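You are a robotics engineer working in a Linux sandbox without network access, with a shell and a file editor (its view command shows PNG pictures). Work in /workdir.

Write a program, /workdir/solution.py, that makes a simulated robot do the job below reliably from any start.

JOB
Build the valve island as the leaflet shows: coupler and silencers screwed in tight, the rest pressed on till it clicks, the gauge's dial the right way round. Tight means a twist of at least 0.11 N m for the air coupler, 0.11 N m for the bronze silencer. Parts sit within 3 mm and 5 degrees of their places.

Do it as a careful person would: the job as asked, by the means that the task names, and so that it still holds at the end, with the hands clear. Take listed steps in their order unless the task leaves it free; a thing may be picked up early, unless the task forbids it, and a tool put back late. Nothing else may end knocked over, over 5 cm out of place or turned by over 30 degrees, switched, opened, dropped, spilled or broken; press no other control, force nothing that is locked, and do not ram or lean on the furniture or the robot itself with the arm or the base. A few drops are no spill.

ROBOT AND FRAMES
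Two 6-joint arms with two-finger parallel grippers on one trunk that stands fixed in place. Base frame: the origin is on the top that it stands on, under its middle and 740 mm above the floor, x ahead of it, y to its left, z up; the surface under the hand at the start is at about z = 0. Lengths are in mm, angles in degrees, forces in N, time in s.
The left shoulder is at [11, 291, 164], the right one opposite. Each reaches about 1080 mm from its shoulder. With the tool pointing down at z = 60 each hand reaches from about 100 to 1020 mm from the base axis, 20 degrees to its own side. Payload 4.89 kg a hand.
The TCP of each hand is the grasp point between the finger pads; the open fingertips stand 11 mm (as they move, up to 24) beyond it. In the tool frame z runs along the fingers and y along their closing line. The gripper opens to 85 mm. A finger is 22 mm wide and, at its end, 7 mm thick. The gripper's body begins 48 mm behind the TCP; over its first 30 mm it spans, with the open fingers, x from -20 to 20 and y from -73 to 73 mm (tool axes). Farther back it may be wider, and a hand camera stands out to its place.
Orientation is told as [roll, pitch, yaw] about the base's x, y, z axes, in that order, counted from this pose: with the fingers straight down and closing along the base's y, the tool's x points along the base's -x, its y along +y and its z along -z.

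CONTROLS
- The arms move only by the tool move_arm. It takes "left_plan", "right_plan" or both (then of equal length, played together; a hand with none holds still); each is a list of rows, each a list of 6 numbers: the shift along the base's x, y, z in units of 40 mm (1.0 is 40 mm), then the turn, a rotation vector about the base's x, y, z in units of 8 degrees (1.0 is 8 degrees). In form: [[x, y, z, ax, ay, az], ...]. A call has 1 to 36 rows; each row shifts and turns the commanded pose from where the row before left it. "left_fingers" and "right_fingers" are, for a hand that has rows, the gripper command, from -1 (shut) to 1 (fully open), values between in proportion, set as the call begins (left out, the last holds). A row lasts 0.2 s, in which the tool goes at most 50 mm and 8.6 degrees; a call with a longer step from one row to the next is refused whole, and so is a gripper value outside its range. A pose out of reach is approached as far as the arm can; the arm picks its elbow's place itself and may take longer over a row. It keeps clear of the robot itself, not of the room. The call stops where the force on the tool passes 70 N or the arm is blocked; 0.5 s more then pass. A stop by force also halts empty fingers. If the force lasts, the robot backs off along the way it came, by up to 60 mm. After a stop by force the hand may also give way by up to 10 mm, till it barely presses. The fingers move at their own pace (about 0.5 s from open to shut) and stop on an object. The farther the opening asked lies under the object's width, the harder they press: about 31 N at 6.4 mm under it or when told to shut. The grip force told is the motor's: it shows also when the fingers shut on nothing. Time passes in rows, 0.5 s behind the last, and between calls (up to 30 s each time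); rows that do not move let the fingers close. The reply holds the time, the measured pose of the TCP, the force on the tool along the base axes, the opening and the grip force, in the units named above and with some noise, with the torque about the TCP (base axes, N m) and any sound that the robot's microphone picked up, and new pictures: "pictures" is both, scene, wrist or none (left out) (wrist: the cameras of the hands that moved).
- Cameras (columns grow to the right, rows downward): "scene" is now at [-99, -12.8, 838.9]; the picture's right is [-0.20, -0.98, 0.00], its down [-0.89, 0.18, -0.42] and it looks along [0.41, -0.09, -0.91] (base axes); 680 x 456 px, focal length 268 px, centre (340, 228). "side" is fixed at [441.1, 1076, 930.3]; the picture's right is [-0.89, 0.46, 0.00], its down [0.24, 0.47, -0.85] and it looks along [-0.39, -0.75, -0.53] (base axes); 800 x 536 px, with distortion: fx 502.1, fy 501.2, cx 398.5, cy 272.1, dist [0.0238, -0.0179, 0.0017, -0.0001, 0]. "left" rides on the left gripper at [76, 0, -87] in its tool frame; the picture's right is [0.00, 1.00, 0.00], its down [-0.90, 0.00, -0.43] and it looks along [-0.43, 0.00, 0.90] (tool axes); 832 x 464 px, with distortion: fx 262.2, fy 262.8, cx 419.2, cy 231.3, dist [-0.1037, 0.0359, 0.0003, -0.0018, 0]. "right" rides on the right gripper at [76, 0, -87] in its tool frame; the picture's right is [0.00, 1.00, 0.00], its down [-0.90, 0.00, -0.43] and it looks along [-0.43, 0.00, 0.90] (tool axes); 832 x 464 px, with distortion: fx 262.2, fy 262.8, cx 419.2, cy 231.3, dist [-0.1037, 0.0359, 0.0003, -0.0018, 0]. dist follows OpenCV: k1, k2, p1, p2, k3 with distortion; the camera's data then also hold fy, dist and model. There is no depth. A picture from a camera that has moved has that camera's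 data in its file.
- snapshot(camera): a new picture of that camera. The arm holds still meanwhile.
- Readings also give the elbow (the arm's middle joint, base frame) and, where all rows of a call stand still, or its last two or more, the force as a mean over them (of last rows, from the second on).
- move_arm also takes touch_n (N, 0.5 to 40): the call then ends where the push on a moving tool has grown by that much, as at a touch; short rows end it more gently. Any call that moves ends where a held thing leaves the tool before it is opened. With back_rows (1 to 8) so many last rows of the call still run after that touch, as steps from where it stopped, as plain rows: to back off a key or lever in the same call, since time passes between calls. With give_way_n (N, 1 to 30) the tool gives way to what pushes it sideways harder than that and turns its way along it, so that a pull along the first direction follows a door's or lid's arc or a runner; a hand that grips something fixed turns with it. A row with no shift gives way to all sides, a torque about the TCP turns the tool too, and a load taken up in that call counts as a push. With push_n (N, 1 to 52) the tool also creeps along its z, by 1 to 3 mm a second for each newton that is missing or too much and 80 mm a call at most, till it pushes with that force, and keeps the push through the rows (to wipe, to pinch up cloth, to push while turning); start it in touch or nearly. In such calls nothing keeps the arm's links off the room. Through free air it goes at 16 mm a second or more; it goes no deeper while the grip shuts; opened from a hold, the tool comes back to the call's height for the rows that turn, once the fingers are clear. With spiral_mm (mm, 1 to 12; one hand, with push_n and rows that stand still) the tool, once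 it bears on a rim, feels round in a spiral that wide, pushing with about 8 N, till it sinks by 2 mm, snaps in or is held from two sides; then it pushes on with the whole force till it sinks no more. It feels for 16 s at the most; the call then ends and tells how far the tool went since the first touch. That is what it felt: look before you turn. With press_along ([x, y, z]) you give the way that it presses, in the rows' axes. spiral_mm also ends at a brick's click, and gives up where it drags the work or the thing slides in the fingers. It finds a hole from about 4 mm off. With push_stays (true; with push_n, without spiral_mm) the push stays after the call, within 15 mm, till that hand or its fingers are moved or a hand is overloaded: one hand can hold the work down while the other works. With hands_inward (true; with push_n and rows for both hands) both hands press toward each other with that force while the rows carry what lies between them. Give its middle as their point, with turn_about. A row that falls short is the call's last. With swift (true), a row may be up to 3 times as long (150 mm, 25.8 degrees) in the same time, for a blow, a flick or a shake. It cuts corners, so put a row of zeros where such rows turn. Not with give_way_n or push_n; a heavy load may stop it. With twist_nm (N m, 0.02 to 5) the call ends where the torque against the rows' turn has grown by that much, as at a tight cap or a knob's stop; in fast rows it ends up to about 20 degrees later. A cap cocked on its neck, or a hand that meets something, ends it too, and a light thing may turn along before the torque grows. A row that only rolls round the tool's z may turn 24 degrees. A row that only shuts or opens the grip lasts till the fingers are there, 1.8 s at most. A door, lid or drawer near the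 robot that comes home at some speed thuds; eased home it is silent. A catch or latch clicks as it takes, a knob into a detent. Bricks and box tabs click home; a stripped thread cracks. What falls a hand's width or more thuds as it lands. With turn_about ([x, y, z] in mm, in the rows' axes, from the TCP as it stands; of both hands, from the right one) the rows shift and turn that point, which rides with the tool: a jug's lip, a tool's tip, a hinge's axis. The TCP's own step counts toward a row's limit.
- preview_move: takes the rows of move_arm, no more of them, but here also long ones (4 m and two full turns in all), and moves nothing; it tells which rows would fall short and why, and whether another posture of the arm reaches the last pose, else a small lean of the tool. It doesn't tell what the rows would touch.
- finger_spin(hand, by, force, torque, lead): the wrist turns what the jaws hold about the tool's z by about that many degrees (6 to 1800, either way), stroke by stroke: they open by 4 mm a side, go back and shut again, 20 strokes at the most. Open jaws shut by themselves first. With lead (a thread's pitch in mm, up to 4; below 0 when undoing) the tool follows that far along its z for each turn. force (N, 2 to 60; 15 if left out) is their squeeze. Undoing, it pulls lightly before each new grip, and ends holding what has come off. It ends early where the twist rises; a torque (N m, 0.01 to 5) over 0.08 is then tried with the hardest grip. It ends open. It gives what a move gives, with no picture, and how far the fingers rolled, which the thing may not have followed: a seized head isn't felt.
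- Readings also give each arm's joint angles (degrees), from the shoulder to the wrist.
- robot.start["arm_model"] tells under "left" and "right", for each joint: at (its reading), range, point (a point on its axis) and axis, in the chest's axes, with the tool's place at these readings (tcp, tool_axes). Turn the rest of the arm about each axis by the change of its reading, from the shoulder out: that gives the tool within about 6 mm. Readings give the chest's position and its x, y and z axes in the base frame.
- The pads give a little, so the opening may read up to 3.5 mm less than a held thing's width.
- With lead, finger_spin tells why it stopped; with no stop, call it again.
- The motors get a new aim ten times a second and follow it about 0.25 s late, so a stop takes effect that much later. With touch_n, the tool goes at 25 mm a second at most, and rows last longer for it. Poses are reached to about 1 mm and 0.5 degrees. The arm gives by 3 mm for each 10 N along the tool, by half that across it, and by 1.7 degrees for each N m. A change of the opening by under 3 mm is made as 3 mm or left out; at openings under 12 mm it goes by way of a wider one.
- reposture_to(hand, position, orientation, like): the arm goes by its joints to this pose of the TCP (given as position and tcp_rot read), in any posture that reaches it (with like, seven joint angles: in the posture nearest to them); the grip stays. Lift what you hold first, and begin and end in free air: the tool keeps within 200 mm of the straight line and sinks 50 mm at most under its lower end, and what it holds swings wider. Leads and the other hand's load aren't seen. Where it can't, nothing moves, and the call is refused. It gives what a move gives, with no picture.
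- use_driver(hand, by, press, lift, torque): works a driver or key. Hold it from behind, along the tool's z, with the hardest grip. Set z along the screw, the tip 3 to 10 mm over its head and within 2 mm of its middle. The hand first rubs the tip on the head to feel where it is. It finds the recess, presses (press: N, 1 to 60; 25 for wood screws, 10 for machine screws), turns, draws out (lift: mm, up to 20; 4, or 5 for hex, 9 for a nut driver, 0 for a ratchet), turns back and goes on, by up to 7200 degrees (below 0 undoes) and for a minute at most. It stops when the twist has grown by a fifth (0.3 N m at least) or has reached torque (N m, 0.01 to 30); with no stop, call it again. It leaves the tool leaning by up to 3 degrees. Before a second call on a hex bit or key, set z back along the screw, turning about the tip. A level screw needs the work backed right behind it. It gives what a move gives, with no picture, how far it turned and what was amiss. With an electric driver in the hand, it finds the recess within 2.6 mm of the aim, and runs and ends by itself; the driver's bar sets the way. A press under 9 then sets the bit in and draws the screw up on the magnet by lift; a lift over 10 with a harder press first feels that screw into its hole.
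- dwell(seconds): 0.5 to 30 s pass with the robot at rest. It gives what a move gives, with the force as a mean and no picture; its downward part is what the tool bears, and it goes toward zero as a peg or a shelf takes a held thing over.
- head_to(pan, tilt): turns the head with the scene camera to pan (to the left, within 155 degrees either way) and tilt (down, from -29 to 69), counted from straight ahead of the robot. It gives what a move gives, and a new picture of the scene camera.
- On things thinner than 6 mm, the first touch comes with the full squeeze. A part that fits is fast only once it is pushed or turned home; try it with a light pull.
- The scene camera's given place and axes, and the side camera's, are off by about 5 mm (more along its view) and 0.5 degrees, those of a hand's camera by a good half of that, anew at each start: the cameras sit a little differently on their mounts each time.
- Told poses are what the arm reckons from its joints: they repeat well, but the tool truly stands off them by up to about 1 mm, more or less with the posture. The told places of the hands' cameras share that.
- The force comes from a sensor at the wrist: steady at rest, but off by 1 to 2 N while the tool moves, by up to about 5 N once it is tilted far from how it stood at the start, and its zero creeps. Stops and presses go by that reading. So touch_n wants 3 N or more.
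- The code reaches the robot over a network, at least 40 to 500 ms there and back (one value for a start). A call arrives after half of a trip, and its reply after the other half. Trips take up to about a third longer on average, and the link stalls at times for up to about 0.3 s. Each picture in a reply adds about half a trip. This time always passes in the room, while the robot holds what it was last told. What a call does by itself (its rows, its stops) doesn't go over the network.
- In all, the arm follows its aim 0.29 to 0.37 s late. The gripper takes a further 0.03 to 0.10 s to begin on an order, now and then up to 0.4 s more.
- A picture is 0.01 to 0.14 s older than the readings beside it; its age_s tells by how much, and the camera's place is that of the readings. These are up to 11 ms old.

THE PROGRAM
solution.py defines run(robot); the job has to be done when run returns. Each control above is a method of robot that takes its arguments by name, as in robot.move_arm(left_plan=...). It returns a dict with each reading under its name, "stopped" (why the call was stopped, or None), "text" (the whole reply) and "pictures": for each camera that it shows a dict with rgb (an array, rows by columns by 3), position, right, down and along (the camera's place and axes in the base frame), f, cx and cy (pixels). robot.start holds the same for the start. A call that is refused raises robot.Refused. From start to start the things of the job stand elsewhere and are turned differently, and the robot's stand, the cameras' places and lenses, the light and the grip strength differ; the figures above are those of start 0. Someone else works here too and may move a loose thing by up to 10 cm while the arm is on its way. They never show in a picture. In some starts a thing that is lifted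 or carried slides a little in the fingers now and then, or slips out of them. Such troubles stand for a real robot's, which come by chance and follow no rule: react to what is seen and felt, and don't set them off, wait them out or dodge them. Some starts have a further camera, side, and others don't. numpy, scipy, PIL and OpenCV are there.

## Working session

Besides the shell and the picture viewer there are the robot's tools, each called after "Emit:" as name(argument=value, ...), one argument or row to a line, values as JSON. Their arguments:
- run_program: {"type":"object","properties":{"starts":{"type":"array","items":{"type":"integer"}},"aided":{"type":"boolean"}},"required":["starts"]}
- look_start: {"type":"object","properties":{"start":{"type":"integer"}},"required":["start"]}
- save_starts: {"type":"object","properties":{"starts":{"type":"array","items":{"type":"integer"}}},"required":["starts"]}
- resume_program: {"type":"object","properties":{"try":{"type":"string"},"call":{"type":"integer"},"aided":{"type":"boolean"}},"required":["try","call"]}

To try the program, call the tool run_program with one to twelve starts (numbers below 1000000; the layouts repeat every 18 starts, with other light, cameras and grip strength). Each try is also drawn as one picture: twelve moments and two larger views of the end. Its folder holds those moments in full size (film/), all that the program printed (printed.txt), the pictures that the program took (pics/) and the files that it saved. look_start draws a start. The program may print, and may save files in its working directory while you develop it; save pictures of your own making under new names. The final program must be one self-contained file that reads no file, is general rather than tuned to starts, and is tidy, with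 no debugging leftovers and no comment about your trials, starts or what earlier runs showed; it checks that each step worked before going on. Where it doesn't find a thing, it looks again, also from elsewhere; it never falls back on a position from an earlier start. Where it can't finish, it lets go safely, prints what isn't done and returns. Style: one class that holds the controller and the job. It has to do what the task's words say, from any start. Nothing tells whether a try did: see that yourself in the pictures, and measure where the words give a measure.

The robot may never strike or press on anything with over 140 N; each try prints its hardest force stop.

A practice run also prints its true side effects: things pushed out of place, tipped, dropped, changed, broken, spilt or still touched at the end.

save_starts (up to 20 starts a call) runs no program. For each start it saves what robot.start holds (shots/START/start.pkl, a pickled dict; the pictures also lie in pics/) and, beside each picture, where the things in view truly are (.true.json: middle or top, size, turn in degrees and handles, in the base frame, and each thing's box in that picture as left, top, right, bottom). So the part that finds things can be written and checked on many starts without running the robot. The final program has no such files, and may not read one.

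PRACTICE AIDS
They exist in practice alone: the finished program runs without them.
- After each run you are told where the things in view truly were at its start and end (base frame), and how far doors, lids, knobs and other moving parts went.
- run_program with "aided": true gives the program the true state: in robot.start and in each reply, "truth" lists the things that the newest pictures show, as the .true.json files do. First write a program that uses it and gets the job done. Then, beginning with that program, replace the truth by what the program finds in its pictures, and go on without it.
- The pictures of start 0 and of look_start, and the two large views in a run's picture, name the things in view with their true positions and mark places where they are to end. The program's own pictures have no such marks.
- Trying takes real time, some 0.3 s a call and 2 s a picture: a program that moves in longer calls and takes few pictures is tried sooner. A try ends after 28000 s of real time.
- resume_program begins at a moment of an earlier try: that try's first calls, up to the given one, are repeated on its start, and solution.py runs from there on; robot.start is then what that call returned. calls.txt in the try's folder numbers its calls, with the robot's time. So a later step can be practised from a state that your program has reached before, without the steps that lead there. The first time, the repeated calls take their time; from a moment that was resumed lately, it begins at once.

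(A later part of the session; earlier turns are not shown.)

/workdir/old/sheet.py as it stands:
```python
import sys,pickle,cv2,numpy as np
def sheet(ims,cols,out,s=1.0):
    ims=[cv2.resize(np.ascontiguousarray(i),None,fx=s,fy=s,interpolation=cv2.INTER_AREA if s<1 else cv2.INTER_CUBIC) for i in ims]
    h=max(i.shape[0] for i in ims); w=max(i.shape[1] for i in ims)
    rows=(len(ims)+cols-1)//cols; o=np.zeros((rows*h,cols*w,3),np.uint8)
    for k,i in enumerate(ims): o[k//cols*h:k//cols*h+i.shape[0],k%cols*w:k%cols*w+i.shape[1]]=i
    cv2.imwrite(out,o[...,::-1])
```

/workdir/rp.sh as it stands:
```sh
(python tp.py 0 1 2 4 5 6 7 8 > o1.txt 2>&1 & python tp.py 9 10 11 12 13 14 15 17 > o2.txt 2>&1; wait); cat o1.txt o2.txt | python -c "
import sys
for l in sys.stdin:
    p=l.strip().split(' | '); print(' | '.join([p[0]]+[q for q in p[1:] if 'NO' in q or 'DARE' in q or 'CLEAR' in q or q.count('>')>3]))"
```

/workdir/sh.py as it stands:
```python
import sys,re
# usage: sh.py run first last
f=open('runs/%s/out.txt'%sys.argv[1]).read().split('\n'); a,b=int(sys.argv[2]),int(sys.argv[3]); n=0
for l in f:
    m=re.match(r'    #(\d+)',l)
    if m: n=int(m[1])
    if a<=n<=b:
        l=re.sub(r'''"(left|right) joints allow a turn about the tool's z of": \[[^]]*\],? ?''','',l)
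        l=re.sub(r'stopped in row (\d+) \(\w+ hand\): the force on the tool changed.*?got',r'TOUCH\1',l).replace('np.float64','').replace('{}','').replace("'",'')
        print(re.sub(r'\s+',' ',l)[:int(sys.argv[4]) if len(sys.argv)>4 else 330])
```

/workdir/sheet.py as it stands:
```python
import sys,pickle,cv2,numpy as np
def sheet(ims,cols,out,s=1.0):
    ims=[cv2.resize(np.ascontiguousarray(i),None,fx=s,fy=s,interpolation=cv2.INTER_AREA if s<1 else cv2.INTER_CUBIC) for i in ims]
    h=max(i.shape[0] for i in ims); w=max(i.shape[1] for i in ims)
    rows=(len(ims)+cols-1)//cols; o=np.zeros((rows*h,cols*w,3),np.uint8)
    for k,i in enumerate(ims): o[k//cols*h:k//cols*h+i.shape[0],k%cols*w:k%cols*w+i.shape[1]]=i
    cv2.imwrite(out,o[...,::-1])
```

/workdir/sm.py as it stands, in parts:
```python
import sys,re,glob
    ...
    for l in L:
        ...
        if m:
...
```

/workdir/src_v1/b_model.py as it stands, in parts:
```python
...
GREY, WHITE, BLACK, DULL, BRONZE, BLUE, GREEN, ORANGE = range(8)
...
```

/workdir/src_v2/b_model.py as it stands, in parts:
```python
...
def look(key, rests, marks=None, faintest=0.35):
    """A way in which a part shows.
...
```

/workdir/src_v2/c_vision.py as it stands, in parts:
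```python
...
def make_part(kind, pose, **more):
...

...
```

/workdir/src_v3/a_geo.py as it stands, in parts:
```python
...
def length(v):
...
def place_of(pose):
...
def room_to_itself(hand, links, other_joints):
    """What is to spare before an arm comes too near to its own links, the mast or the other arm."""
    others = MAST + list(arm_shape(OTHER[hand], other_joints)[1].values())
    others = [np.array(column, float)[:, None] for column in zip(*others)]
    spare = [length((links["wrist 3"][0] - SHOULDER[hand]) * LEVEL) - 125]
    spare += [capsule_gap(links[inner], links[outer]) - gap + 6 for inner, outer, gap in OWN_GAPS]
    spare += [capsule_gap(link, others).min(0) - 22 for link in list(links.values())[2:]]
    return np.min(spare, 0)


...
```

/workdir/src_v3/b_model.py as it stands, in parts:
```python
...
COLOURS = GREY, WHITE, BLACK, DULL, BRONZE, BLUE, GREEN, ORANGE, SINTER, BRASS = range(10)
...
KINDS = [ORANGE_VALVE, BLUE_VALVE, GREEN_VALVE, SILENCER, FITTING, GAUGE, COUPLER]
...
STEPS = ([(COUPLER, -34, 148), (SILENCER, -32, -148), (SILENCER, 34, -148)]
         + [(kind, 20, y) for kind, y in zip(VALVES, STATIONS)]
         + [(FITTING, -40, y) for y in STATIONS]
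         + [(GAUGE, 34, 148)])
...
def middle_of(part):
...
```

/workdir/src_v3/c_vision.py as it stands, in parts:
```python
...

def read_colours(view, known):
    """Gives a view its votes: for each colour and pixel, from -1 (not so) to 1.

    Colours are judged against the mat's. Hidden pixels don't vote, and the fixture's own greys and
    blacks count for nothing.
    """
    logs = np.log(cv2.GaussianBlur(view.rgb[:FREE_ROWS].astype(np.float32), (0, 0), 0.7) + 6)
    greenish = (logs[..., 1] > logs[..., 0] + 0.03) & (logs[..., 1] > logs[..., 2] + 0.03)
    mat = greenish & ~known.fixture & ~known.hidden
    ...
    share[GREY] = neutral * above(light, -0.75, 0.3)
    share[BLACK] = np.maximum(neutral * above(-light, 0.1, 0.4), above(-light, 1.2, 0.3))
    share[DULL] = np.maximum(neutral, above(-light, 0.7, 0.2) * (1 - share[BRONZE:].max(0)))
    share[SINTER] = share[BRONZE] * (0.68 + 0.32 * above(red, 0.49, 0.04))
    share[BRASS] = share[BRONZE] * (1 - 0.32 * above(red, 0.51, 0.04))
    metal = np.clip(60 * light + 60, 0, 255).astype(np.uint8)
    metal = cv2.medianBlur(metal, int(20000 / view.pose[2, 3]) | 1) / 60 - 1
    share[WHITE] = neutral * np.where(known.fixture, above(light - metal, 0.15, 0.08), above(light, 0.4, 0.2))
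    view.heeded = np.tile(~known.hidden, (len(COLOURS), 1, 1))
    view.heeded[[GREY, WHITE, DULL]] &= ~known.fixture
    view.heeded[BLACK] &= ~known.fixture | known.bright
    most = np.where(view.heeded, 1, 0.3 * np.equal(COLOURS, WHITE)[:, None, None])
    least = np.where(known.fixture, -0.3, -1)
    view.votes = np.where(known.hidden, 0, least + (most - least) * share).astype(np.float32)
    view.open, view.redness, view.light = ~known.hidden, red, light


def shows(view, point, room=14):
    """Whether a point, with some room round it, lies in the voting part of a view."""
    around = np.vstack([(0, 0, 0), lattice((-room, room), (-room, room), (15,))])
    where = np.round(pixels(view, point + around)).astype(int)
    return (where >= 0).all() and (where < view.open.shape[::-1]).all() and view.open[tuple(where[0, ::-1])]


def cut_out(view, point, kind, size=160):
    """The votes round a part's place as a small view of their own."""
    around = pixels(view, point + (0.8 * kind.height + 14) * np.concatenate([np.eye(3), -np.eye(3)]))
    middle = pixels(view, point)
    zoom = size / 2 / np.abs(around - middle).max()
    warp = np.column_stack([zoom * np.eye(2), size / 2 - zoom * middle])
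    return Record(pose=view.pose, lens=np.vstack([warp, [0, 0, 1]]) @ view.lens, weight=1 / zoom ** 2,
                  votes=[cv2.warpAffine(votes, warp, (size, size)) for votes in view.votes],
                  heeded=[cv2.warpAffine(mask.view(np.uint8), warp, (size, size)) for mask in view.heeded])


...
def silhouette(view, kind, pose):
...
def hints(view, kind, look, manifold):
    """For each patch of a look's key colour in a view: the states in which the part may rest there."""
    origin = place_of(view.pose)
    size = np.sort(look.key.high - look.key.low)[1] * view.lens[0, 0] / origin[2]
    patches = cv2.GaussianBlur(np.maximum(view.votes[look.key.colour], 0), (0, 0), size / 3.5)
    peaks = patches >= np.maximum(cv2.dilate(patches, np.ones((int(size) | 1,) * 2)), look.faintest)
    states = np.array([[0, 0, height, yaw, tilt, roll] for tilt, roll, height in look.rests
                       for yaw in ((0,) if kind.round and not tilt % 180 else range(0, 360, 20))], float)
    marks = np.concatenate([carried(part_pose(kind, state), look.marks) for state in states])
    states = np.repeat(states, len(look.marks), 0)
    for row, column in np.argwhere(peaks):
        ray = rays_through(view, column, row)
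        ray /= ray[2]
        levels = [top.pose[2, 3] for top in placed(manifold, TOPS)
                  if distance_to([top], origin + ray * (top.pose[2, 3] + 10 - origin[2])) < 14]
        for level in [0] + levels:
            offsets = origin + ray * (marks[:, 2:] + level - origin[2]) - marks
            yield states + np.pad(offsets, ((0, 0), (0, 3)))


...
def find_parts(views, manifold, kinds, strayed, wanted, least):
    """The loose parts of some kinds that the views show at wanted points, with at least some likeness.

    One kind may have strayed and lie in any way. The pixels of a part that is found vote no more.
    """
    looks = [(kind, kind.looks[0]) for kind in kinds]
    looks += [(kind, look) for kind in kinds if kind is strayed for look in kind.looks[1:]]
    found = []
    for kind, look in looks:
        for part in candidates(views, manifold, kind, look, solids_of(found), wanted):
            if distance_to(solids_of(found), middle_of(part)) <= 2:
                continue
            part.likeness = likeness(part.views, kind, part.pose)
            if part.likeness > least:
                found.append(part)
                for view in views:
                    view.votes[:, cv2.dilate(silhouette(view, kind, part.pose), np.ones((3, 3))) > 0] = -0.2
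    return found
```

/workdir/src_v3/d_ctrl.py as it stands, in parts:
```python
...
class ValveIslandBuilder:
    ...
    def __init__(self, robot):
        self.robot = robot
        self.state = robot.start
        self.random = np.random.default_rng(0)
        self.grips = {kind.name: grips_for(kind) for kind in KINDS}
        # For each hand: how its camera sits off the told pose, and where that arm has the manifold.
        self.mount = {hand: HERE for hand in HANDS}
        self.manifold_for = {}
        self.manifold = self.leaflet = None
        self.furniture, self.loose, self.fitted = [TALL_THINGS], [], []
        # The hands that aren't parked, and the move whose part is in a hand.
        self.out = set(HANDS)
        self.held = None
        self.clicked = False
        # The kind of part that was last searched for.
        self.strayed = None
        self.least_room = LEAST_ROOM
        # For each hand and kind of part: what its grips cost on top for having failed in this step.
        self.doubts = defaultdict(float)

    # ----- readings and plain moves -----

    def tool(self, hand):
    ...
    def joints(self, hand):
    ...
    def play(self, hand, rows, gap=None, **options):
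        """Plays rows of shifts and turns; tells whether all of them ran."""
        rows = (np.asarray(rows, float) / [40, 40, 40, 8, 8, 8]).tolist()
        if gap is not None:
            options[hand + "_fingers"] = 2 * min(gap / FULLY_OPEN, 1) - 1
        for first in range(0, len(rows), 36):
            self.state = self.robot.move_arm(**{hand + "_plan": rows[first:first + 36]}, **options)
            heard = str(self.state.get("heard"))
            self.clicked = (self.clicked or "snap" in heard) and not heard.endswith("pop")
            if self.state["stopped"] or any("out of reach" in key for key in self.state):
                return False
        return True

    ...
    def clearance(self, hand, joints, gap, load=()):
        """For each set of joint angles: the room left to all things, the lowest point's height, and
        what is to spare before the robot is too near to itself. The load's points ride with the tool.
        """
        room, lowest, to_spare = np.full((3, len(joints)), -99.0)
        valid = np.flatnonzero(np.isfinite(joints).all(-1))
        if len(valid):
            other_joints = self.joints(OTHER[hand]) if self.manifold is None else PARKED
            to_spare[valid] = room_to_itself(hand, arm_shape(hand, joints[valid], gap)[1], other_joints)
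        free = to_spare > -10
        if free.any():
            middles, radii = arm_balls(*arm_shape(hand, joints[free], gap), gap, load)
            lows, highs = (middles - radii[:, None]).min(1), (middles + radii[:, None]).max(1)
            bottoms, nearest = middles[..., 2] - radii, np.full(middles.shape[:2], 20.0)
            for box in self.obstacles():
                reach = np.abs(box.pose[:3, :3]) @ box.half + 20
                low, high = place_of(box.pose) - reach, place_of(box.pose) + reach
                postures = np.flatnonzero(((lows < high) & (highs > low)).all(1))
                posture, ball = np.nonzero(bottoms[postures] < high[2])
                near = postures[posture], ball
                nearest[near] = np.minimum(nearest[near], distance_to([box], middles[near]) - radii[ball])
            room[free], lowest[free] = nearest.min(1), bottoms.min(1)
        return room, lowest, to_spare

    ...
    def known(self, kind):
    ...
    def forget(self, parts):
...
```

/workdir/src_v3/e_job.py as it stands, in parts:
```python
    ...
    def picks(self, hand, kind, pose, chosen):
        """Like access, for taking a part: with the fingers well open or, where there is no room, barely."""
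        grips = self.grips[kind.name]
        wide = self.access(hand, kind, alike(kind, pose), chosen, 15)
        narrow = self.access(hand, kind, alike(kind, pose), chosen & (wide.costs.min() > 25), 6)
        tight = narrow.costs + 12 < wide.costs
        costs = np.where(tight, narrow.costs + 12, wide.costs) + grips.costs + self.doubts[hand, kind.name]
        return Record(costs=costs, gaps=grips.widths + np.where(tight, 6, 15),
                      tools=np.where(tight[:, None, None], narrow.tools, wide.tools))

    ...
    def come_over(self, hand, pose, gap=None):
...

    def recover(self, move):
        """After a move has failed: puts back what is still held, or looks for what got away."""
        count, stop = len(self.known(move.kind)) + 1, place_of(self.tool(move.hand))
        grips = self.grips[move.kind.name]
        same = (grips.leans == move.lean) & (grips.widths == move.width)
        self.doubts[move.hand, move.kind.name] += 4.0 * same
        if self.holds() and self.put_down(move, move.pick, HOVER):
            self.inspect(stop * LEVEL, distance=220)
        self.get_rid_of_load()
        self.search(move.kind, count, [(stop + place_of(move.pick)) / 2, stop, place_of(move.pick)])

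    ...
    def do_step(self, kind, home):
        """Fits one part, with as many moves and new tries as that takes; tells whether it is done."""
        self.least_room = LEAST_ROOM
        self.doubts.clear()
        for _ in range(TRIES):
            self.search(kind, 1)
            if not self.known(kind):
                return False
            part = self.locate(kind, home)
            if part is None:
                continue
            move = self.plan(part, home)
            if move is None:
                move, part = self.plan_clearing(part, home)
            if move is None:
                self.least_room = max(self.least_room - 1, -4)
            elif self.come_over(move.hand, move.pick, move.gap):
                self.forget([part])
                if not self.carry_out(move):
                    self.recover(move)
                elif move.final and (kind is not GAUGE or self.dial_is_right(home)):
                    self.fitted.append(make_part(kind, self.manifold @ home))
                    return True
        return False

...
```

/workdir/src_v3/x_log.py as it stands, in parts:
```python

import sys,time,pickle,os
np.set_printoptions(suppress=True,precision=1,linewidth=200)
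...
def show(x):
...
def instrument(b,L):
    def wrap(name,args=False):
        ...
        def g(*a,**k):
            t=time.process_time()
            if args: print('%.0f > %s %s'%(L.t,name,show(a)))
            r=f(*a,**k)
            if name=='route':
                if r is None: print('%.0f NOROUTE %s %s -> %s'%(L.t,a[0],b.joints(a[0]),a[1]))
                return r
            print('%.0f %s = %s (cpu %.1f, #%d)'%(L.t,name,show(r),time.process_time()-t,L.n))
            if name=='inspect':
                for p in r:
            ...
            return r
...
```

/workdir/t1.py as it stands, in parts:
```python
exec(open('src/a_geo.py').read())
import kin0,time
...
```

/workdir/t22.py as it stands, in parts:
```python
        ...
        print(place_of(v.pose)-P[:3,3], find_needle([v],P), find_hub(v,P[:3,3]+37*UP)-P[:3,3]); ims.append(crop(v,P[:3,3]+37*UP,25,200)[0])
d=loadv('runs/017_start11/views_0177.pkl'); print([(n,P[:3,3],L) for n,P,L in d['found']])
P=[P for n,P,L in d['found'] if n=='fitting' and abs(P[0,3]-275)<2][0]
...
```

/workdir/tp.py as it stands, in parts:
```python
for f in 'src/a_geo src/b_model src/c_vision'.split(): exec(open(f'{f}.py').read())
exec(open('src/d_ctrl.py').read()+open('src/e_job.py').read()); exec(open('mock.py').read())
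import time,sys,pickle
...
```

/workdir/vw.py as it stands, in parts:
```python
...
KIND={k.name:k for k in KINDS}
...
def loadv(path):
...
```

```bash
cd /workdir; python - <<'E'
import re
def sub(f,a,b):
    s=open(f).read(); assert s.count(a)==1,(f,a,s.count(a)); open(f,'w').write(s.replace(a,b))
f='src/c_vision.py'
sub(f,'''def read_colours(view, known):''','''def packed(votes):
    """Votes as bytes, which is how a view keeps them."""
    return np.uint8(100 * votes + 100.5)


def unpacked(votes):
    return votes.astype(np.float32) / 100 - 1


def read_colours(view, known):''')
sub(f,'''    view.heeded = np.tile(~known.hidden, (len(COLOURS), 1, 1))
    view.heeded[[GREY, WHITE, DULL]] &= ~known.fixture
    view.heeded[BLACK] &= ~known.fixture | known.bright
    most = np.where(view.heeded, 1, 0.3 * np.equal(COLOURS, WHITE)[:, None, None])
    least = np.where(known.fixture, -0.3, -1)
    view.votes = np.where(known.hidden, 0, least + (most - least) * share).astype(np.float32)
    view.open, view.redness, view.light = ~known.hidden, red, light
''','''    view.open, view.redness, view.light = ~known.hidden, red, light
    heeded = dict.fromkeys((GREY, WHITE, DULL), view.open & ~known.fixture)
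    heeded[BLACK] = view.open & (~known.fixture | known.bright)
    view.heeded = [heeded.get(colour, view.open) for colour in COLOURS]
    view.votes, least = np.empty(share.shape, np.uint8), np.where(known.fixture, -0.3, -1)
    for colour in COLOURS:
        most = np.where(view.heeded[colour], 1, 0.3 * (colour == WHITE))
        view.votes[colour] = packed(view.open * (least + (most - least) * share[colour]))
''')
sub(f,'''    return Record(pose=view.pose, lens=np.vstack([warp, [0, 0, 1]]) @ view.lens, weight=1 / zoom ** 2,
                  votes=[cv2.warpAffine(votes, warp, (size, size)) for votes in view.votes],
                  heeded=[cv2.warpAffine(mask.view(np.uint8), warp, (size, size)) for mask in view.heeded])
''','''    cut = partial(cv2.warpAffine, M=warp, dsize=(size, size))
    return Record(pose=view.pose, lens=np.vstack([warp, [0, 0, 1]]) @ view.lens, weight=1 / zoom ** 2,
                  votes=[unpacked(cut(votes, borderValue=int(packed(0)))) for votes in view.votes],
                  heeded=[cut(mask.view(np.uint8)) for mask in view.heeded])
''')
sub(f,'np.maximum(view.votes[look.key.colour], 0), (0, 0)','np.maximum(unpacked(view.votes[look.key.colour]), 0), (0, 0)')
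sub(f,'''            if part.likeness > least:
                found.append(part)
                for view in views:
                    view.votes[:, cv2.dilate(silhouette(view, kind, part.pose), np.ones((3, 3))) > 0] = -0.2
''','''            if part.likeness > least:
                found.append(make_part(kind, part.pose, likeness=part.likeness))
                for view in views:
                    taken = cv2.dilate(silhouette(view, kind, part.pose), np.ones((3, 3))) > 0
                    view.votes[:, taken] = packed(-0.2)
''')
f='src/d_ctrl.py'
sub(f,'''        self.doubts = defaultdict(float)
''','''        self.doubts = defaultdict(float)
        # For each hand: the joint angles at which the robot would go no farther in this step.
        self.barred = defaultdict(list)
''')
sub(f,'''            if self.state["stopped"] or any("out of reach" in key for key in self.state):
                return False
''','''            if any("out of reach" in key for key in self.state):
                self.barred[hand].append(self.joints(hand))
                return False
            if self.state["stopped"]:
                return False
''')
sub(f,'''        free = to_spare > -10
''','''        for barred in self.barred[hand]:
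            to_spare = np.fmin(to_spare, 3 * np.maximum(np.abs(joints - barred).max(1) - 10, -0.5))
        free = to_spare > -10
''')
f='src/e_job.py'
sub(f,'''        costs = np.where(tight, narrow.costs + 12, wide.costs) + grips.costs + self.doubts[hand, kind.name]
''','''        failures = self.failures[hand, kind.name]
        costs = np.where(tight, narrow.costs + 12, wide.costs) + grips.costs
        costs += np.where(failures < 3, 4 * failures, np.inf)
''')
sub(f,'''    def recover(self, move):
        """After a move has failed: puts back what is still held, or looks for what got away."""
        count, stop = len(self.known(move.kind)) + 1, place_of(self.tool(move.hand))
        grips = self.grips[move.kind.name]
        same = (grips.leans == move.lean) & (grips.widths == move.width)
        self.doubts[move.hand, move.kind.name] += 4.0 * same
''','''    def count_failure(self, move):
        grips = self.grips[move.kind.name]
        self.failures[move.hand, move.kind.name] += (grips.leans == move.lean) & (grips.widths == move.width)

    def forget_failures(self):
        self.failures.clear()
        self.barred.clear()

    def recover(self, move):
        """After a move has failed: puts back what is still held, or looks for what got away."""
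        count, stop = len(self.known(move.kind)) + 1, place_of(self.tool(move.hand))
        self.count_failure(move)
''')
sub(f,'''        self.doubts.clear()
''','''        self.forget_failures()
''')
sub(f,'''            if move is None:
                self.least_room = max(self.least_room - 1, -4)
            elif self.come_over(move.hand, move.pick, move.gap):
                self.forget([part])
''','''            if move is None:
                self.least_room = max(self.least_room - 1, -4)
                self.forget_failures()
            elif not self.come_over(move.hand, move.pick, move.gap):
                self.count_failure(move)
            else:
                self.forget([part])
''')
sub('src/d_ctrl.py','''        # For each hand and kind of part: what its grips cost on top for having failed in this step.
        self.doubts = defaultdict(float)
''','''        # For each hand and kind of part: how often each grip has failed in this step.
        self.failures = defaultdict(int)
''')
sub('src/a_geo.py','.min(0) - 22 for link','.min(0) - 26 for link')
sub('src/x_log.py',"(cpu %.1f, #%d)'%(L.t,name,show(r),time.process_time()-t,L.n))","(cpu %.1f, %dMB, #%d)'%(L.t,name,show(r),time.process_time()-t,resource.getrusage(0).ru_maxrss/1024,L.n))")
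sub('src/x_log.py',"import sys,time,pickle,os","import sys,time,pickle,os,resource")
E
./build.sh x_log.py; cat vw.py | head -40; cp -r src_v3 /tmp/old; time python t21.py '*' 2>&1 | tail -30
```

```text
import pickle,glob,os,re
for f in 'src/a_geo src/b_model src/c_vision'.split(): exec(open(f'/workdir/{f}.py').read())
from sheet import sheet
np.set_printoptions(suppress=True,precision=1,linewidth=200)
KIND={k.name:k for k in KINDS}
def tilt(T): return np.degrees(np.arccos(np.clip(T[2,2],-1,1)))
def show(p): return '<%s %s t%.0f y%.0f L%.2f>'%(p.kind.name,middle_of(p),tilt(p.pose),bearing(p.pose[:3,2] if tilt(p.pose)>5 else p.pose[:3,0]),p.likeness)
def loadv(path):
    d=pickle.load(open(path,'rb')); vs=[]
    for r in d['views']:
        p=dict(r['pic']); im=cv2.imdecode(r['png'],1); p['rgb']=np.concatenate([im,np.zeros((464-len(im),832,3),np.uint8)]); v=make_view(p); v.pose=r['pose']; v.hand=r['hand']; v.truth=r['truth']
        man=d['man'][v.hand]; screens=placed(man,SURROUNDINGS+[d['leaflet'] if isinstance(d['leaflet'],Record) else leaflet_solid(d['leaflet'])])
        screens+=[Record(pose=b.pose,half=b.half+2.5) for n,P in d['fitted'] for b in make_part(KIND[n],P).solids]
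        own,other=(list(arm_shape(h,r['joints'][h])[1].values()) for h in (v.hand,OTHER[v.hand]))
        read_colours(v,map_view(v,man,screens,MAST+own[:5]+other)); vs.append(v)
    d['vs']=vs; d['M']=d['man'][vs[0].hand]; return d
def crop(v,P,mm=55,size=200):
    P=np.array(P,float); u=pixels(v,P); z=size/2/(mm*v.lens[0,0]/((P-place_of(v.pose))@v.pose[:3,2])); M=np.array([[z,0,size/2-u[0]*z],[0,z,size/2-u[1]*z]])
    return cv2.warpAffine(v.rgb,M,(size,size),flags=cv2.INTER_CUBIC),M
def draw(v,P,parts,mm=55,size=200):
    im,M=crop(v,P,mm,size)
    for p in parts:
        for pc in p.kind.pieces:
            u=pixels(v,carried(p.pose,pc.points))@M[:,:2].T+M[:,2]; cv2.polylines(im,[cv2.convexHull(np.round(u*16).astype(np.int32))],True,(255,0,255),1,cv2.LINE_AA,4)
    return im
def drops(run='015'):
    for f in sorted(glob.glob(f'runs/{run}_start*/out.txt')):
        L=[l for l in open(f) if l.startswith('DROP')]
        for a,b in zip(L,L[1:]):
            if b.startswith('DROPSEEN'):
                m=re.match(r'DROP (.*?) \[.*-> \(\[(.*?)\]',a)
                yield KIND[m[1]],np.array(m[2].split(','),float),f[:-7]+'views_%04d.pkl'%int(b.split('#')[-1])
orange valve 904 904 0.0 0.0
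blue valve 904 904 0.0 0.0
green valve 904 904 0.0 0.0
silencer 272 272 0.0 0.0
fitting 288 288 0.0 0.0
gauge 748 748 0.0 0.0
coupler 272 272 0.0 0.0
0.0
017_start11/views_0177.pkl DIFF <fitting [ 275.  -136.    17.2] t0 y0 L0.51> []
017_start11/views_0177.pkl 3 2
141
real	1m24.317s
user	1m25.553s
sys	0m0.438s
```

```bash
cd /workdir; cat > t31.py <<'E'
import sys
src=open('vw.py').read().replace("'src/a_geo src/b_model src/c_vision'","'%s/a_geo %s/b_model %s/c_vision'"%((sys.argv[1],)*3)); exec(src)
d=loadv('runs/017_start11/views_0177.pkl'); kinds=[k for k in KINDS if any(k is s[0] for s in STEPS[len(d['fitted']):])]
old=[make_part(KIND[n],P,likeness=L) for n,P,L in d['found']]
print([show(p) for p in old]); print([show(p) for p in find_parts(d['vs'],d['M'],kinds,None,(lambda p:any(length(p-middle_of(o))<30 for o in old)),0.2)])
print([(t['name'],t['centre']) for t in d['vs'][0].truth if length(np.array(t['centre'])-[275,-136,17])<60])
E
python t31.py src_v3; python t31.py src; bash rp.sh 2>&1 | cut -c1-250
```

```text
['<orange valve [200.6 -89.5  12. ] t90 y107 L0.85>', '<green valve [  73.2 -107.8   12. ] t90 y-123 L0.55>', '<fitting [ 275.  -136.    17.2] t0 y0 L0.51>']
['<orange valve [200.6 -89.5  12. ] t90 y107 L0.85>', '<green valve [  73.2 -107.8   12. ] t90 y-123 L0.55>']
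[('blue solenoid valve', [298.0, -148.0, 26.0])]
['<orange valve [200.6 -89.5  12. ] t90 y107 L0.85>', '<green valve [  73.2 -107.8   12. ] t90 y-123 L0.55>', '<fitting [ 275.  -136.    17.2] t0 y0 L0.51>']
['<orange valve [200.6 -89.5  12. ] t90 y107 L0.85>', '<green valve [  73.2 -107.8   12. ] t90 y-123 L0.55>']
[('blue solenoid valve', [298.0, -148.0, 26.0])]
0 bad 0 cpu 40 cou r0>0 c155 r37>52 r0>0
1 bad 0 cpu 45 cou r45>45 r0>0
2 bad 0 cpu 34 cou r37>52 r0>0
4 bad 0 cpu 61 cou l45>45! c95 l0>0 | fit DARE l20>8! c104 (6s) l45>45 l0>0
5 bad 0 cpu 47 cou r15>0 c136 r52>38 r0>0
6 bad 0 cpu 36 cou r30>60 c104 l0>0
7 bad 1 cpu 40 cou l30>60 c119 r0>0 | fit r60>30 NOROUTE01 r0>0
8 bad 0 cpu 29 cou r37>52 r0>0
9 bad 0 cpu 44 cou l15>15 c129 l45>45 l0>0
10 bad 0 cpu 51 cou r30>60 r0>0
11 bad 0 cpu 29 cou r52>38 c96 l0>0
12 bad 0 cpu 28 cou r30>60 c92 l0>0
13 bad 0 cpu 41 cou CLEAR l17>0 c156 (5s) r45>45 r0>0
14 bad 0 cpu 47 cou l30>60 c119 l0>0
15 bad 0 cpu 44 cou l0>0 c109 l45>45 l0>0
17 bad 0 cpu 44 cou l24>23 l0>0
```

```bash
cd /workdir; grep -B2 -A2 "NOROUTE" runs/024_start24/out.txt | cut -c1-220; grep -A8 "plan = None" runs/024_start24/out.txt | cut -c1-220; ls -t fails | head -3; cat tr.py | head -30
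```

```text
    #55 123 move r n19 d[568.7   7.5 -39. ] {'right_fingers': 1.0} -> p[ 516.6 -291.8  223.5] r[  0.3   0.3 150.2] F[0.  0.2 0.1] g85.0  
    #57 126 move r n8 d[-183.8  285.9   -0.8] {'right_fingers': 1.0} -> p[331.6  -5.6 222.6] r[  0.2   0.2 150.1] F[ 1.  -0.1 -0.3] g85.0  
126 NOROUTE right [  41.2    0.8  107.6  108.3   90.2 -108.9] -> [  88.9  -28.5  129.2  100.6   90.  -121.1]
126 NOROUTE right [  41.2    0.8  107.6  108.3   90.2 -108.9] -> [  88.9  -29.4  123.7   94.3   90.  -121.1]
    #59 130 move r n9 d[-350.2 -102.     4.2] {'right_fingers': 1.0} -> p[ -18.  -107.4  227.2] r[  2.9 -11.6 119.6] F[ 1.1 -0.4 -0.5] g85.0  
    #61 134 move r n12 d[116.2 297.6  -4.6] {'right_fingers': 1.0} -> p[ 98.4 190.4 222. ] r[ 0.2  0.2 89.9] F[ 1.  -0.5 -0.6] g85.0  
--
      truth fitting [('push-in fitting', array([ 0.5,  1.1, -0. ]))]
1193 plan = [fitting right w16 gap31 cost55 pick[  62.7 -204.4   23.6] lean60 place[ 106.1 -164.2   35.3] lean30 grip[15.6  0.  35.2] ] (cpu 1.4, #375)
1193 NOROUTE right [  50.   -41.1  150.4   97.7   89.2 -160. ] -> [ 98.4   4.9 138.8  97.8 134.  -33.9]
1193 plan = [fitting right w16 gap31 cost52 pick[  62.7 -204.4   23.6] lean60 place[  15.3 -164.4   35.3] lean30 grip[15.6  0.  35.2] ] (cpu 1.4, #375)
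1193 > inspect [  78.5 -212.9    8. ] right
1487 plan = None (cpu 2.6, #487)
1487 > inspect [ 259.9 -361.6   38.6] right left
    #488 1494 move r n14 d[  70.  -171.    -3.3] {'right_fingers': 1.0} -> p[ 289.7 -310.5  112.1] r[ 0.4 -0.2 59.8] F[-0.2  0.3 -0.3] g85.0  
    #490 1499 move r n19 d[-16.5 -96.2   6. ] {'right_fingers': 1.0} -> p[ 273.5 -407.3  118.1] r[ -8.7  -8.  -89.2] F[ 0.7  0.9 -0.5] g85.0  
1499 inspect = <gauge [ 250.5 -366.7   28.1] t0 y0 L1.00> (cpu 0.6, #491)
      truth gauge [('pressure gauge', array([0.5, 0.3, 0.1]))]
1499 plan = [gauge right w33 gap48 cost16 pick[ 253.5 -361.4   54.3] lean15 place[297.4 113.9  70.3] lean15 grip[ 3.   5.3 44.7] FINAL] (cpu 0.8, #491)
    #492 1505 move r n19 d[-19.8  45.8  -9.1] {'right_fingers': 0.13} -> p[ 253.7 -361.1  108.6] r[-0.1 14.7 60.3] F[-0.3  0.3 -0.7] g47.9  
    #493 1508 move r n3 d[ -0.2  -0.3 -54.3] {'touch_n': 6} -> p[ 253.3 -361.2   54.3] r[-0.1 15.2 60.6] F[-0.5  1.3  0. ] g47.9  
1798140549874.pkl
1798136904197.pkl
1798136904053.pkl
from tp import *
import glob
b=ValveIslandBuilder(Mock(0))
for f in sorted(glob.glob('fails/*.pkl')):
    d=pickle.load(open(f,'rb')); b.state=d['state']; b.held=d['held']; b.loose=d['loose']; b.fitted=d['fitted']; b.furniture=d['furn']; b.manifold=d['man']; h=d['hand']
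    t=time.time(); w=_route(b,h,d['goal'],d['gap']) if False else ValveIslandBuilder.__dict__['route'].__globals__['_route'](b,h,d['goal'],d['gap'])
    q=np.array([b.joints(h),d['goal']]); print(h,'ok' if w else 'FAIL',q[0],q[1],place_of(arm_shape(h,q)[0]).ravel(),b.clearance(h,q,hand_balls(d['gap'])),'%.1f'%(time.time()-t))
```

Emit:
run_program(
  starts=[30,25,32,34,19,66],
  aided=true,
)

```text
start 30: the program ran to its end; ended at 1611 s after 547 calls; force stops 0; side effects: none; picture: runs/025_start30/film.png
truly, at the start (base frame, mm): air coupler middle [392.0, -645.0, 11.0], turned -107.0 degrees; bronze silencer middle [400.0, -756.0, 10.0], turned 92.0 degrees; bronze silencer middle [359.0, -778.0, 10.0], turned -11.0 degrees; orange solenoid valve middle [409.0, -74.0, 12.0], turned -48.0 degrees; blue solenoid valve middle [130.0, -256.0, 12.0], turned -163.0 degrees; green solenoid valve middle [127.0, -74.0, 12.0], turned 177.0 degrees; blue solenoid valve middle [277.0, -187.0, 12.0], turned -6.0 degrees; green solenoid valve middle [419.0, -377.0, 12.0], turned 151.0 degrees; push-in fitting middle [154.0, -761.0, 8.0], turned 69.0 degrees; push-in fitting middle [331.0, -838.0, 8.0], turned 166.0 degrees; push-in fitting middle [80.0, -823.0, 8.0], turned 154.0 degrees; push-in fitting middle [211.0, -855.0, 8.0], turned 114.0 degrees; push-in fitting middle [138.0, -643.0, 8.0], turned 33.0 degrees; pressure gauge middle [260.0, -795.0, 19.0], turned -72.0 degrees; thumb nut middle [260.0, 202.0, 151.0], turned -90.0 degrees; burnt punch middle [230.0, 55.0, 35.0], turned 90.0 degrees
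truly, at the end (base frame, mm): air coupler middle [226.0, -292.0, 53.0], turned -30.0 degrees; bronze silencer middle [228.0, -588.0, 50.0], turned 158.0 degrees; bronze silencer middle [294.0, -588.0, 50.0], turned 122.0 degrees; orange solenoid valve middle [280.0, -340.0, 62.0], turned -89.0 degrees; blue solenoid valve middle [280.0, -490.0, 62.0], turned -91.0 degrees; green solenoid valve middle [280.0, -540.0, 62.0], turned -89.0 degrees; blue solenoid valve middle [280.0, -390.0, 62.0], turned -90.0 degrees; green solenoid valve middle [280.0, -440.0, 62.0], turned -90.0 degrees; push-in fitting middle [220.0, -390.0, 42.0], turned 131.0 degrees; push-in fitting middle [220.0, -440.0, 42.0], turned 2.0 degrees; push-in fitting middle [220.0, -540.0, 42.0], turned -4.0 degrees; push-in fitting middle [220.0, -490.0, 42.0], turned 149.0 degrees; push-in fitting middle [220.0, -340.0, 42.0], turned 54.0 degrees; pressure gauge middle [294.0, -292.0, 44.0], turned -91.0 degrees

start 25: the program ran to its end; ended at 1609 s after 546 calls; force stops 0; side effects: none; picture: runs/025_start25/film.png
truly, at the start (base frame, mm): air coupler middle [353.0, -424.0, 11.0], turned -120.0 degrees; bronze silencer middle [388.0, -520.0, 10.0], turned -35.0 degrees; bronze silencer middle [371.0, -590.0, 10.0], turned -163.0 degrees; orange solenoid valve middle [423.0, 153.0, 12.0], turned -158.0 degrees; blue solenoid valve middle [181.0, -19.0, 12.0], turned -58.0 degrees; green solenoid valve middle [241.0, 137.0, 12.0], turned -107.0 degrees; blue solenoid valve middle [380.0, -66.0, 12.0], turned -44.0 degrees; green solenoid valve middle [481.0, 12.0, 12.0], turned -159.0 degrees; push-in fitting middle [402.0, -316.0, 8.0], turned 3.0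 degrees; push-in fitting middle [343.0, -510.0, 8.0], turned -94.0 degrees; push-in fitting middle [403.0, -216.0, 8.0], turned 46.0 degrees; pressure gauge middle [304.0, -661.0, 19.0], turned -8.0 degrees; leaflet middle [556.0, -288.0, 133.0], turned -87.0 degrees
truly, at the end (base frame, mm): air coupler middle [226.0, -92.0, 53.0], turned -89.0 degrees; bronze silencer middle [228.0, -388.0, 50.0], turned 83.0 degrees; bronze silencer middle [294.0, -388.0, 50.0], turned -12.0 degrees; orange solenoid valve middle [280.0, -140.0, 62.0], turned -90.0 degrees; blue solenoid valve middle [280.0, -290.0, 62.0], turned -90.0 degrees; green solenoid valve middle [280.0, -340.0, 62.0], turned -90.0 degrees; blue solenoid valve middle [280.0, -191.0, 63.0], turned -90.0 degrees; green solenoid valve middle [280.0, -239.0, 62.0], turned -89.0 degrees; push-in fitting middle [220.0, -140.0, 42.0], turned 87.0 degrees; push-in fitting middle [220.0, -290.0, 42.0], turned -108.0 degrees; push-in fitting middle [220.0, -340.0, 42.0], turned -178.0 degrees; push-in fitting middle [220.0, -240.0, 42.0], turned 107.0 degrees; push-in fitting middle [220.0, -190.0, 42.0], turned 120.0 degrees; pressure gauge middle [294.0, -92.0, 44.0], turned -90.0 degrees

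start 32: the program ran to its end; ended at 1533 s after 542 calls; force stops 0; side effects: none; picture: runs/025_start32/film.png
truly, at the start (base frame, mm): air coupler middle [409.0, -316.0, 11.0], turned 84.0 degrees; bronze silencer middle [362.0, -370.0, 34.0], turned 90.0 degrees; bronze silencer middle [399.0, -448.0, 10.0], turned -178.0 degrees; orange solenoid valve middle [460.0, 257.0, 12.0], turned -9.0 degrees; blue solenoid valve middle [234.0, 181.0, 12.0], turned 50.0 degrees; green solenoid valve middle [299.0, 329.0, 12.0], turned -97.0 degrees; blue solenoid valve middle [447.0, 43.0, 12.0], turned -170.0 degrees; green solenoid valve middle [451.0, 161.0, 12.0], turned -148.0 degrees; push-in fitting middle [429.0, -200.0, 8.0], turned -58.0 degrees; push-in fitting middle [404.0, -95.0, 8.0], turned -93.0 degrees; push-in fitting middle [434.0, -258.0, 8.0], turned -63.0 degrees; pressure gauge middle [454.0, -483.0, 19.0], turned -72.0 degrees; leaflet middle [613.0, -147.0, 133.0], turned -87.0 degrees
truly, at the end (base frame, mm): air coupler middle [276.0, 58.0, 53.0], turned -133.0 degrees; bronze silencer middle [278.0, -238.0, 50.0], turned 46.0 degrees; bronze silencer middle [344.0, -238.0, 50.0], turned -108.0 degrees; orange solenoid valve middle [330.0, 10.0, 62.0], turned -90.0 degrees; blue solenoid valve middle [330.0, -141.0, 62.0], turned -90.0 degrees; green solenoid valve middle [330.0, -190.0, 62.0], turned -89.0 degrees; blue solenoid valve middle [330.0, -40.0, 62.0], turned -90.0 degrees; green solenoid valve middle [330.0, -90.0, 62.0], turned -90.0 degrees; push-in fitting middle [270.0, 10.0, 42.0], turned 18.0 degrees; push-in fitting middle [270.0, -90.0, 42.0], turned -27.0 degrees; push-in fitting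 middle [270.0, -140.0, 42.0], turned 26.0 degrees; push-in fitting middle [270.0, -40.0, 42.0], turned -3.0 degrees; push-in fitting middle [270.0, -190.0, 42.0], turned -115.0 degrees; pressure gauge middle [344.0, 58.0, 44.0], turned -91.0 degrees

start 34: the program ran to its end; ended at 1579 s after 550 calls; force stops 0; side effects: none; picture: runs/025_start34/film.png
truly, at the start (base frame, mm): air coupler middle [399.0, -246.0, 11.0], turned -166.0 degrees; bronze silencer middle [362.0, -270.0, 34.0], turned 90.0 degrees; bronze silencer middle [425.0, -307.0, 10.0], turned 162.0 degrees; orange solenoid valve middle [400.0, 383.0, 12.0], turned 174.0 degrees; blue solenoid valve middle [115.0, 172.0, 12.0], turned -28.0 degrees; green solenoid valve middle [201.0, 379.0, 12.0], turned -48.0 degrees; blue solenoid valve middle [331.0, 260.0, 12.0], turned -41.0 degrees; green solenoid valve middle [464.0, 290.0, 12.0], turned -118.0 degrees; push-in fitting middle [464.0, -126.0, 8.0], turned -168.0 degrees; push-in fitting middle [144.0, -258.0, 8.0], turned 100.0 degrees; push-in fitting middle [295.0, -418.0, 8.0], turned 132.0 degrees; push-in fitting middle [435.0, -79.0, 8.0], turned 71.0 degrees; push-in fitting middle [207.0, -284.0, 8.0], turned 59.0 degrees; pressure gauge middle [432.0, -437.0, 19.0], turned 29.0 degrees; leaflet middle [615.0, -2.0, 133.0], turned -90.0 degrees
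truly, at the end (base frame, mm): air coupler middle [276.0, 158.0, 53.0], turned -170.0 degrees; bronze silencer middle [278.0, -138.0, 50.0], turned 146.0 degrees; bronze silencer middle [344.0, -138.0, 50.0], turned 126.0 degrees; orange solenoid valve middle [330.0, 110.0, 62.0], turned -90.0 degrees; blue solenoid valve middle [330.0, -40.0, 62.0], turned -89.0 degrees; green solenoid valve middle [330.0, -90.0, 62.0], turned -89.0 degrees; blue solenoid valve middle [330.0, 60.0, 62.0], turned -90.0 degrees; green solenoid valve middle [330.0, 10.0, 62.0], turned -91.0 degrees; push-in fitting middle [270.0, 60.0, 42.0], turned -28.0 degrees; push-in fitting middle [270.0, 10.0, 42.0], turned -25.0 degrees; push-in fitting middle [270.0, -90.0, 42.0], turned 65.0 degrees; push-in fitting middle [270.0, 110.0, 42.0], turned -10.0 degrees; push-in fitting middle [270.0, -40.0, 42.0], turned 117.0 degrees; pressure gauge middle [344.0, 158.0, 44.0], turned -90.0 degrees

start 19: the program ran to its end; ended at 1583 s after 565 calls; force stops 0; side effects: none; picture: runs/025_start19/film.png
truly, at the start (base frame, mm): air coupler middle [454.0, -247.0, 11.0], turned 26.0 degrees; bronze silencer middle [408.0, -283.0, 10.0], turned 31.0 degrees; bronze silencer middle [367.0, -350.0, 10.0], turned -99.0 degrees; orange solenoid valve middle [369.0, 395.0, 12.0], turned -152.0 degrees; blue solenoid valve middle [129.0, 235.0, 12.0], turned 108.0 degrees; green solenoid valve middle [225.0, 293.0, 12.0], turned -143.0 degrees; blue solenoid valve middle [427.0, 276.0, 12.0], turned 5.0 degrees; green solenoid valve middle [509.0, 352.0, 12.0], turned -7.0 degrees; push-in fitting middle [431.0, -79.0, 8.0], turned 69.0 degrees; push-in fitting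 middle [158.0, -266.0, 8.0], turned -175.0 degrees; push-in fitting middle [440.0, -145.0, 8.0], turned 31.0 degrees; push-in fitting middle [173.0, -20.0, 8.0], turned -84.0 degrees; push-in fitting middle [215.0, 66.0, 8.0], turned 118.0 degrees; pressure gauge middle [203.0, -425.0, 19.0], turned -23.0 degrees; leaflet middle [610.0, -16.0, 133.0], turned -92.0 degrees; burnt punch middle [280.0, 505.0, 35.0], turned 90.0 degrees
truly, at the end (base frame, mm): air coupler middle [276.0, 158.0, 53.0], turned 92.0 degrees; bronze silencer middle [278.0, -138.0, 50.0], turned 161.0 degrees; bronze silencer middle [344.0, -138.0, 50.0], turned 6.0 degrees; orange solenoid valve middle [330.0, 109.0, 62.0], turned -90.0 degrees; blue solenoid valve middle [330.0, -40.0, 62.0], turned -89.0 degrees; green solenoid valve middle [330.0, 9.0, 62.0], turned -90.0 degrees; blue solenoid valve middle [330.0, 59.0, 62.0], turned -90.0 degrees; green solenoid valve middle [330.0, -90.0, 62.0], turned -90.0 degrees; push-in fitting middle [270.0, 110.0, 42.0], turned -93.0 degrees; push-in fitting middle [270.0, -90.0, 42.0], turned -127.0 degrees; push-in fitting middle [270.0, -40.0, 42.0], turned 165.0 degrees; push-in fitting middle [270.0, 10.0, 42.0], turned -75.0 degrees; push-in fitting middle [270.0, 60.0, 42.0], turned 44.0 degrees; pressure gauge middle [344.0, 158.0, 44.0], turned -88.0 degrees

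start 66: the program ran to its end; ended at 1653 s after 607 calls; force stops 0; side effects: none; picture: runs/025_start66/film.png
truly, at the start (base frame, mm): air coupler middle [392.0, -645.0, 11.0], turned -107.0 degrees; bronze silencer middle [400.0, -756.0, 10.0], turned 92.0 degrees; bronze silencer middle [359.0, -778.0, 10.0], turned -11.0 degrees; orange solenoid valve middle [409.0, -74.0, 12.0], turned -48.0 degrees; blue solenoid valve middle [130.0, -256.0, 12.0], turned -163.0 degrees; green solenoid valve middle [127.0, -74.0, 12.0], turned 177.0 degrees; blue solenoid valve middle [277.0, -187.0, 12.0], turned -6.0 degrees; green solenoid valve middle [419.0, -377.0, 12.0], turned 151.0 degrees; push-in fitting middle [154.0, -761.0, 8.0], turned 69.0 degrees; push-in fitting middle [331.0, -838.0, 8.0], turned 166.0 degrees; push-in fitting middle [80.0, -823.0, 8.0], turned 154.0 degrees; push-in fitting middle [211.0, -855.0, 8.0], turned 114.0 degrees; push-in fitting middle [138.0, -643.0, 8.0], turned 33.0 degrees; pressure gauge middle [260.0, -795.0, 19.0], turned -72.0 degrees; burnt punch middle [230.0, 55.0, 35.0], turned 90.0 degrees; thumb nut middle [260.0, 202.0, 151.0], turned -90.0 degrees
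truly, at the end (base frame, mm): air coupler middle [226.0, -292.0, 53.0], turned -31.0 degrees; bronze silencer middle [294.0, -588.0, 50.0], turned 164.0 degrees; bronze silencer middle [228.0, -588.0, 50.0], turned 50.0 degrees; orange solenoid valve middle [280.0, -340.0, 62.0], turned -90.0 degrees; blue solenoid valve middle [280.0, -490.0, 62.0], turned -90.0 degrees; green solenoid valve middle [280.0, -540.0, 62.0], turned -90.0 degrees; blue solenoid valve middle [280.0, -390.0, 62.0], turned -90.0 degrees; green solenoid valve middle [280.0, -440.0, 62.0], turned -89.0 degrees; push-in fitting middle [220.0, -490.0, 42.0], turned -58.0 degrees; push-in fitting middle [220.0, -540.0, 42.0], turned -133.0 degrees; push-in fitting middle [220.0, -390.0, 42.0], turned -25.0 degrees; push-in fitting middle [220.0, -440.0, 42.0], turned -112.0 degrees; push-in fitting middle [220.0, -340.0, 42.0], turned 127.0 degrees; pressure gauge middle [294.0, -292.0, 44.0], turned -90.0 degrees
```

```bash
cd /workdir; rm -rf runs/*/pics; python sm.py 025; for f in runs/025_*/out.txt; do grep -o "^[0-9]* [a-z_]* = .*MB" $f | sed -E 's/ = .* ([0-9]+)MB/ \1/' | awk '{if($3>m+8){m=$3; printf "%s:%s ", $2,$3}} END{print ""}'; done; python sh.py 024_start29 330 346 240
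```

```text
== 025_start19 END 1582.7 cpu 137.461556565 fitted 14
   sil:pick#138 DROP#470 fit:pick#470
== 025_start25 END 1609.4 cpu 111.471199594 fitted 14
   
== 025_start30 END 1610.7 cpu 85.292566003 fitted 14
   p46#376 TIP#382 REACH#422 p46#423 TIP#429 p46#459 TIP#465 p46#494 TIP#500
== 025_start32 END 1533.3 cpu 131.277739842 fitted 14
   sil:noplan p46#415 p46#516 TIP#522
== 025_start34 END 1579.4 cpu 147.785850789 fitted 14
   p46#352 TIP#358 p46#440 TIP#446 fit:noplan fit:noplan fit:PLAN_CLEARING#451 fit:noplan fit:noplan fit:PLAN_CLEARING#455 p46#494 p46#524 TIP#530
== 025_start66 END 1652.5 cpu 99.965271579 fitted 14
   DROP#215 blu:pick#215 p46#399 TIP#405 DROP#428 fit:put_down#428 DROP#454 fit:put_down#454 REACH#484 p46#485 TIP#491 p46#519 TIP#525 p46#554 TIP#560
fold_up:101 find_fixture:141 survey:262 
fold_up:101 find_fixture:138 survey:294 
fold_up:102 find_fixture:142 survey:259 
fold_up:101 find_fixture:142 survey:288 
fold_up:101 find_fixture:141 survey:304 
fold_up:102 find_fixture:142 survey:272 
 #330 1049 move r n2 d[0. 0. 0.] {right_fingers: -1.0} -> p[ 79.7 -617.9 39.8] r[ 0.1 -15.3 89.9] F[-2.3 0.7 0. ] g16.0 
 #331 1050 move r n3 d[ 0. 0. 55.] -> p[ 79.7 -617.1 94.6] r[ 0. -15.4 89.9] F[-2.1 0.3 -1. ] g16.0 
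1050 pick = True (cpu 0.0, #331)
 #332 1054 move r n13 d[146.3 277.5 25.4] -> p[ 225.6 -339.6 120. ] r[ -0.2 -14.8 -179.6] F[-1.3 1.2 -0.6] g16.0 
 #333 1056 move r n2 d[ 0. -0.1 -37.9] {touch_n: 4} -> p[ 225.7 -340.3 82.1] r[ 0.2 -15.2 -179.7] F[-1.9 1. -0.9] g16.0 
 #334 1058 move r n9 d[ -0.1 0.6 -22. ] {touch_n: 3.5} -> p[ 225.8 -340.1 74.8] r[ 0.2 -15.1 -179.7] F[-1.5 0.9 -0.9] g16.0 row 5 (right hand): TOUCH 
 #335 1077 move r n3 d[0. 0. 0.] {push_n: 38, spiral_mm: 4} -> p[ 230.2 -339.9 62.7] r[ 0.1 -21.3 -178.3] F[-2.3 2.1 1.4] g15.5 row 3 (right hand): SANK {the right tool went since the first touch: [3.2, -0.2, -3.7]}
 #336 1084 move r n3 d[0. 0. 0.] {push_n: 46, spiral_mm: 4} -> p[ 228.9 -339.7 62.5] r[ 0.1 -20. -177.7] F[-1.9 2. 2.6] g15.5 row 3 (right hand): SANK {the right tool went since the first touch: [-0.8, 0.1, 0.0]}
 #337 1086 move r n2 d[0. 0. 0.] {right_fingers: -0.44} -> p[ 228.8 -339.7 62.2] r[ 0.1 -20. -177.7] F[-1.9 0.9 -0.8] g24.4 
 #338 1087 move r n3 d[ 0. 0. 55.] -> p[ 228.7 -339.5 117.2] r[ 0.1 -19.9 -177.7] F[-1.9 1.4 -1.3] g24.4 
 #339 1088 move r n1 d[ -3.1 -0.2 -19.3] {right_fingers: -1.0} -> p[ 226.9 -340.1 97.6] r[ -0.1 -15. -179.7] F[-1.7 1. -0.9] g0.0 
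 #340 1089 move r n1 d[-1.3 0.4 -4.7] {touch_n: 4} -> p[ 224.4 -339.6 93.4] r[ -0.1 -15. -179.7] F[-1.5 1. -0.8] g0.0 
 #341 1091 move r n7 d[ 1.2 -0.1 -15.5] {touch_n: 3.5} -> p[ 225.8 -339.7 84.4] r[ -0.1 -15.1 179.8] F[-1.5 1.1 0.3] g0.0 row 6 (right hand): TOUCH 
 #342 1093 move r n5 d[0. 0. 0.] {push_n: 40} -> p[ 227.2 -339.8 82.2] r[ 0.2 -15.1 179.8] F[-6.3 1.8 39.6] g0.0 {heard: snap}
 #343 1094 move r n3 d[ 0. 0. 55.] -> p[ 225.2 -339.2 124.3] r[ 0. -15. 179.8] F[-2. 1. -1.4] g0.0 
1094 fit = True (cpu 0.1, #343)
1094 do_step = True (cpu 3.0, #343)
1094 > do_step fitting [-40. 50. 25.]
1094 plan = [fitting right w16 gap31 cost93 pick[ 366. -352.5 27.5] lean0 place[ 356.3 -166.6 27.4] lean0 grip[19.5 0. 21. ] ] (cpu 2.4, #343)
1094 > inspect [ 369.6 -353.6 8. ] right
 #344 1101 move r n19 d[195.1 -43.9 -36.4] {right_fingers: 1.0} -> p[ 420.7 -382.7 88.5] r[ 0.3 0. -30.1] F[-1.8 -0.2 -0.6] g85.3 
 #346 1105 move r n16 d[-37.1 73.9 6.8] {right_fingers: 1.0} -> p[ 383.3 -309.5 94.8] r[ 8.4 -8.5 89.3] F[-1.8 0.6 -0.8] g85.3 
1105 inspect = <fitting [ 369.8 -353.4 8. ] t90 y-45 L0.83> (cpu 0.6, #347)
 truth fitting [(push-in fitting, array([-1.2, 0.6, -0. ]))]
1105 plan = [fitting right w16 gap31 cost92 pick[ 366.2 -352.3 27.5] lean0 place[ 278. -165.9 27.4] lean0 grip[19.5 0. 21. ] ] (cpu 2.7, #347)
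```

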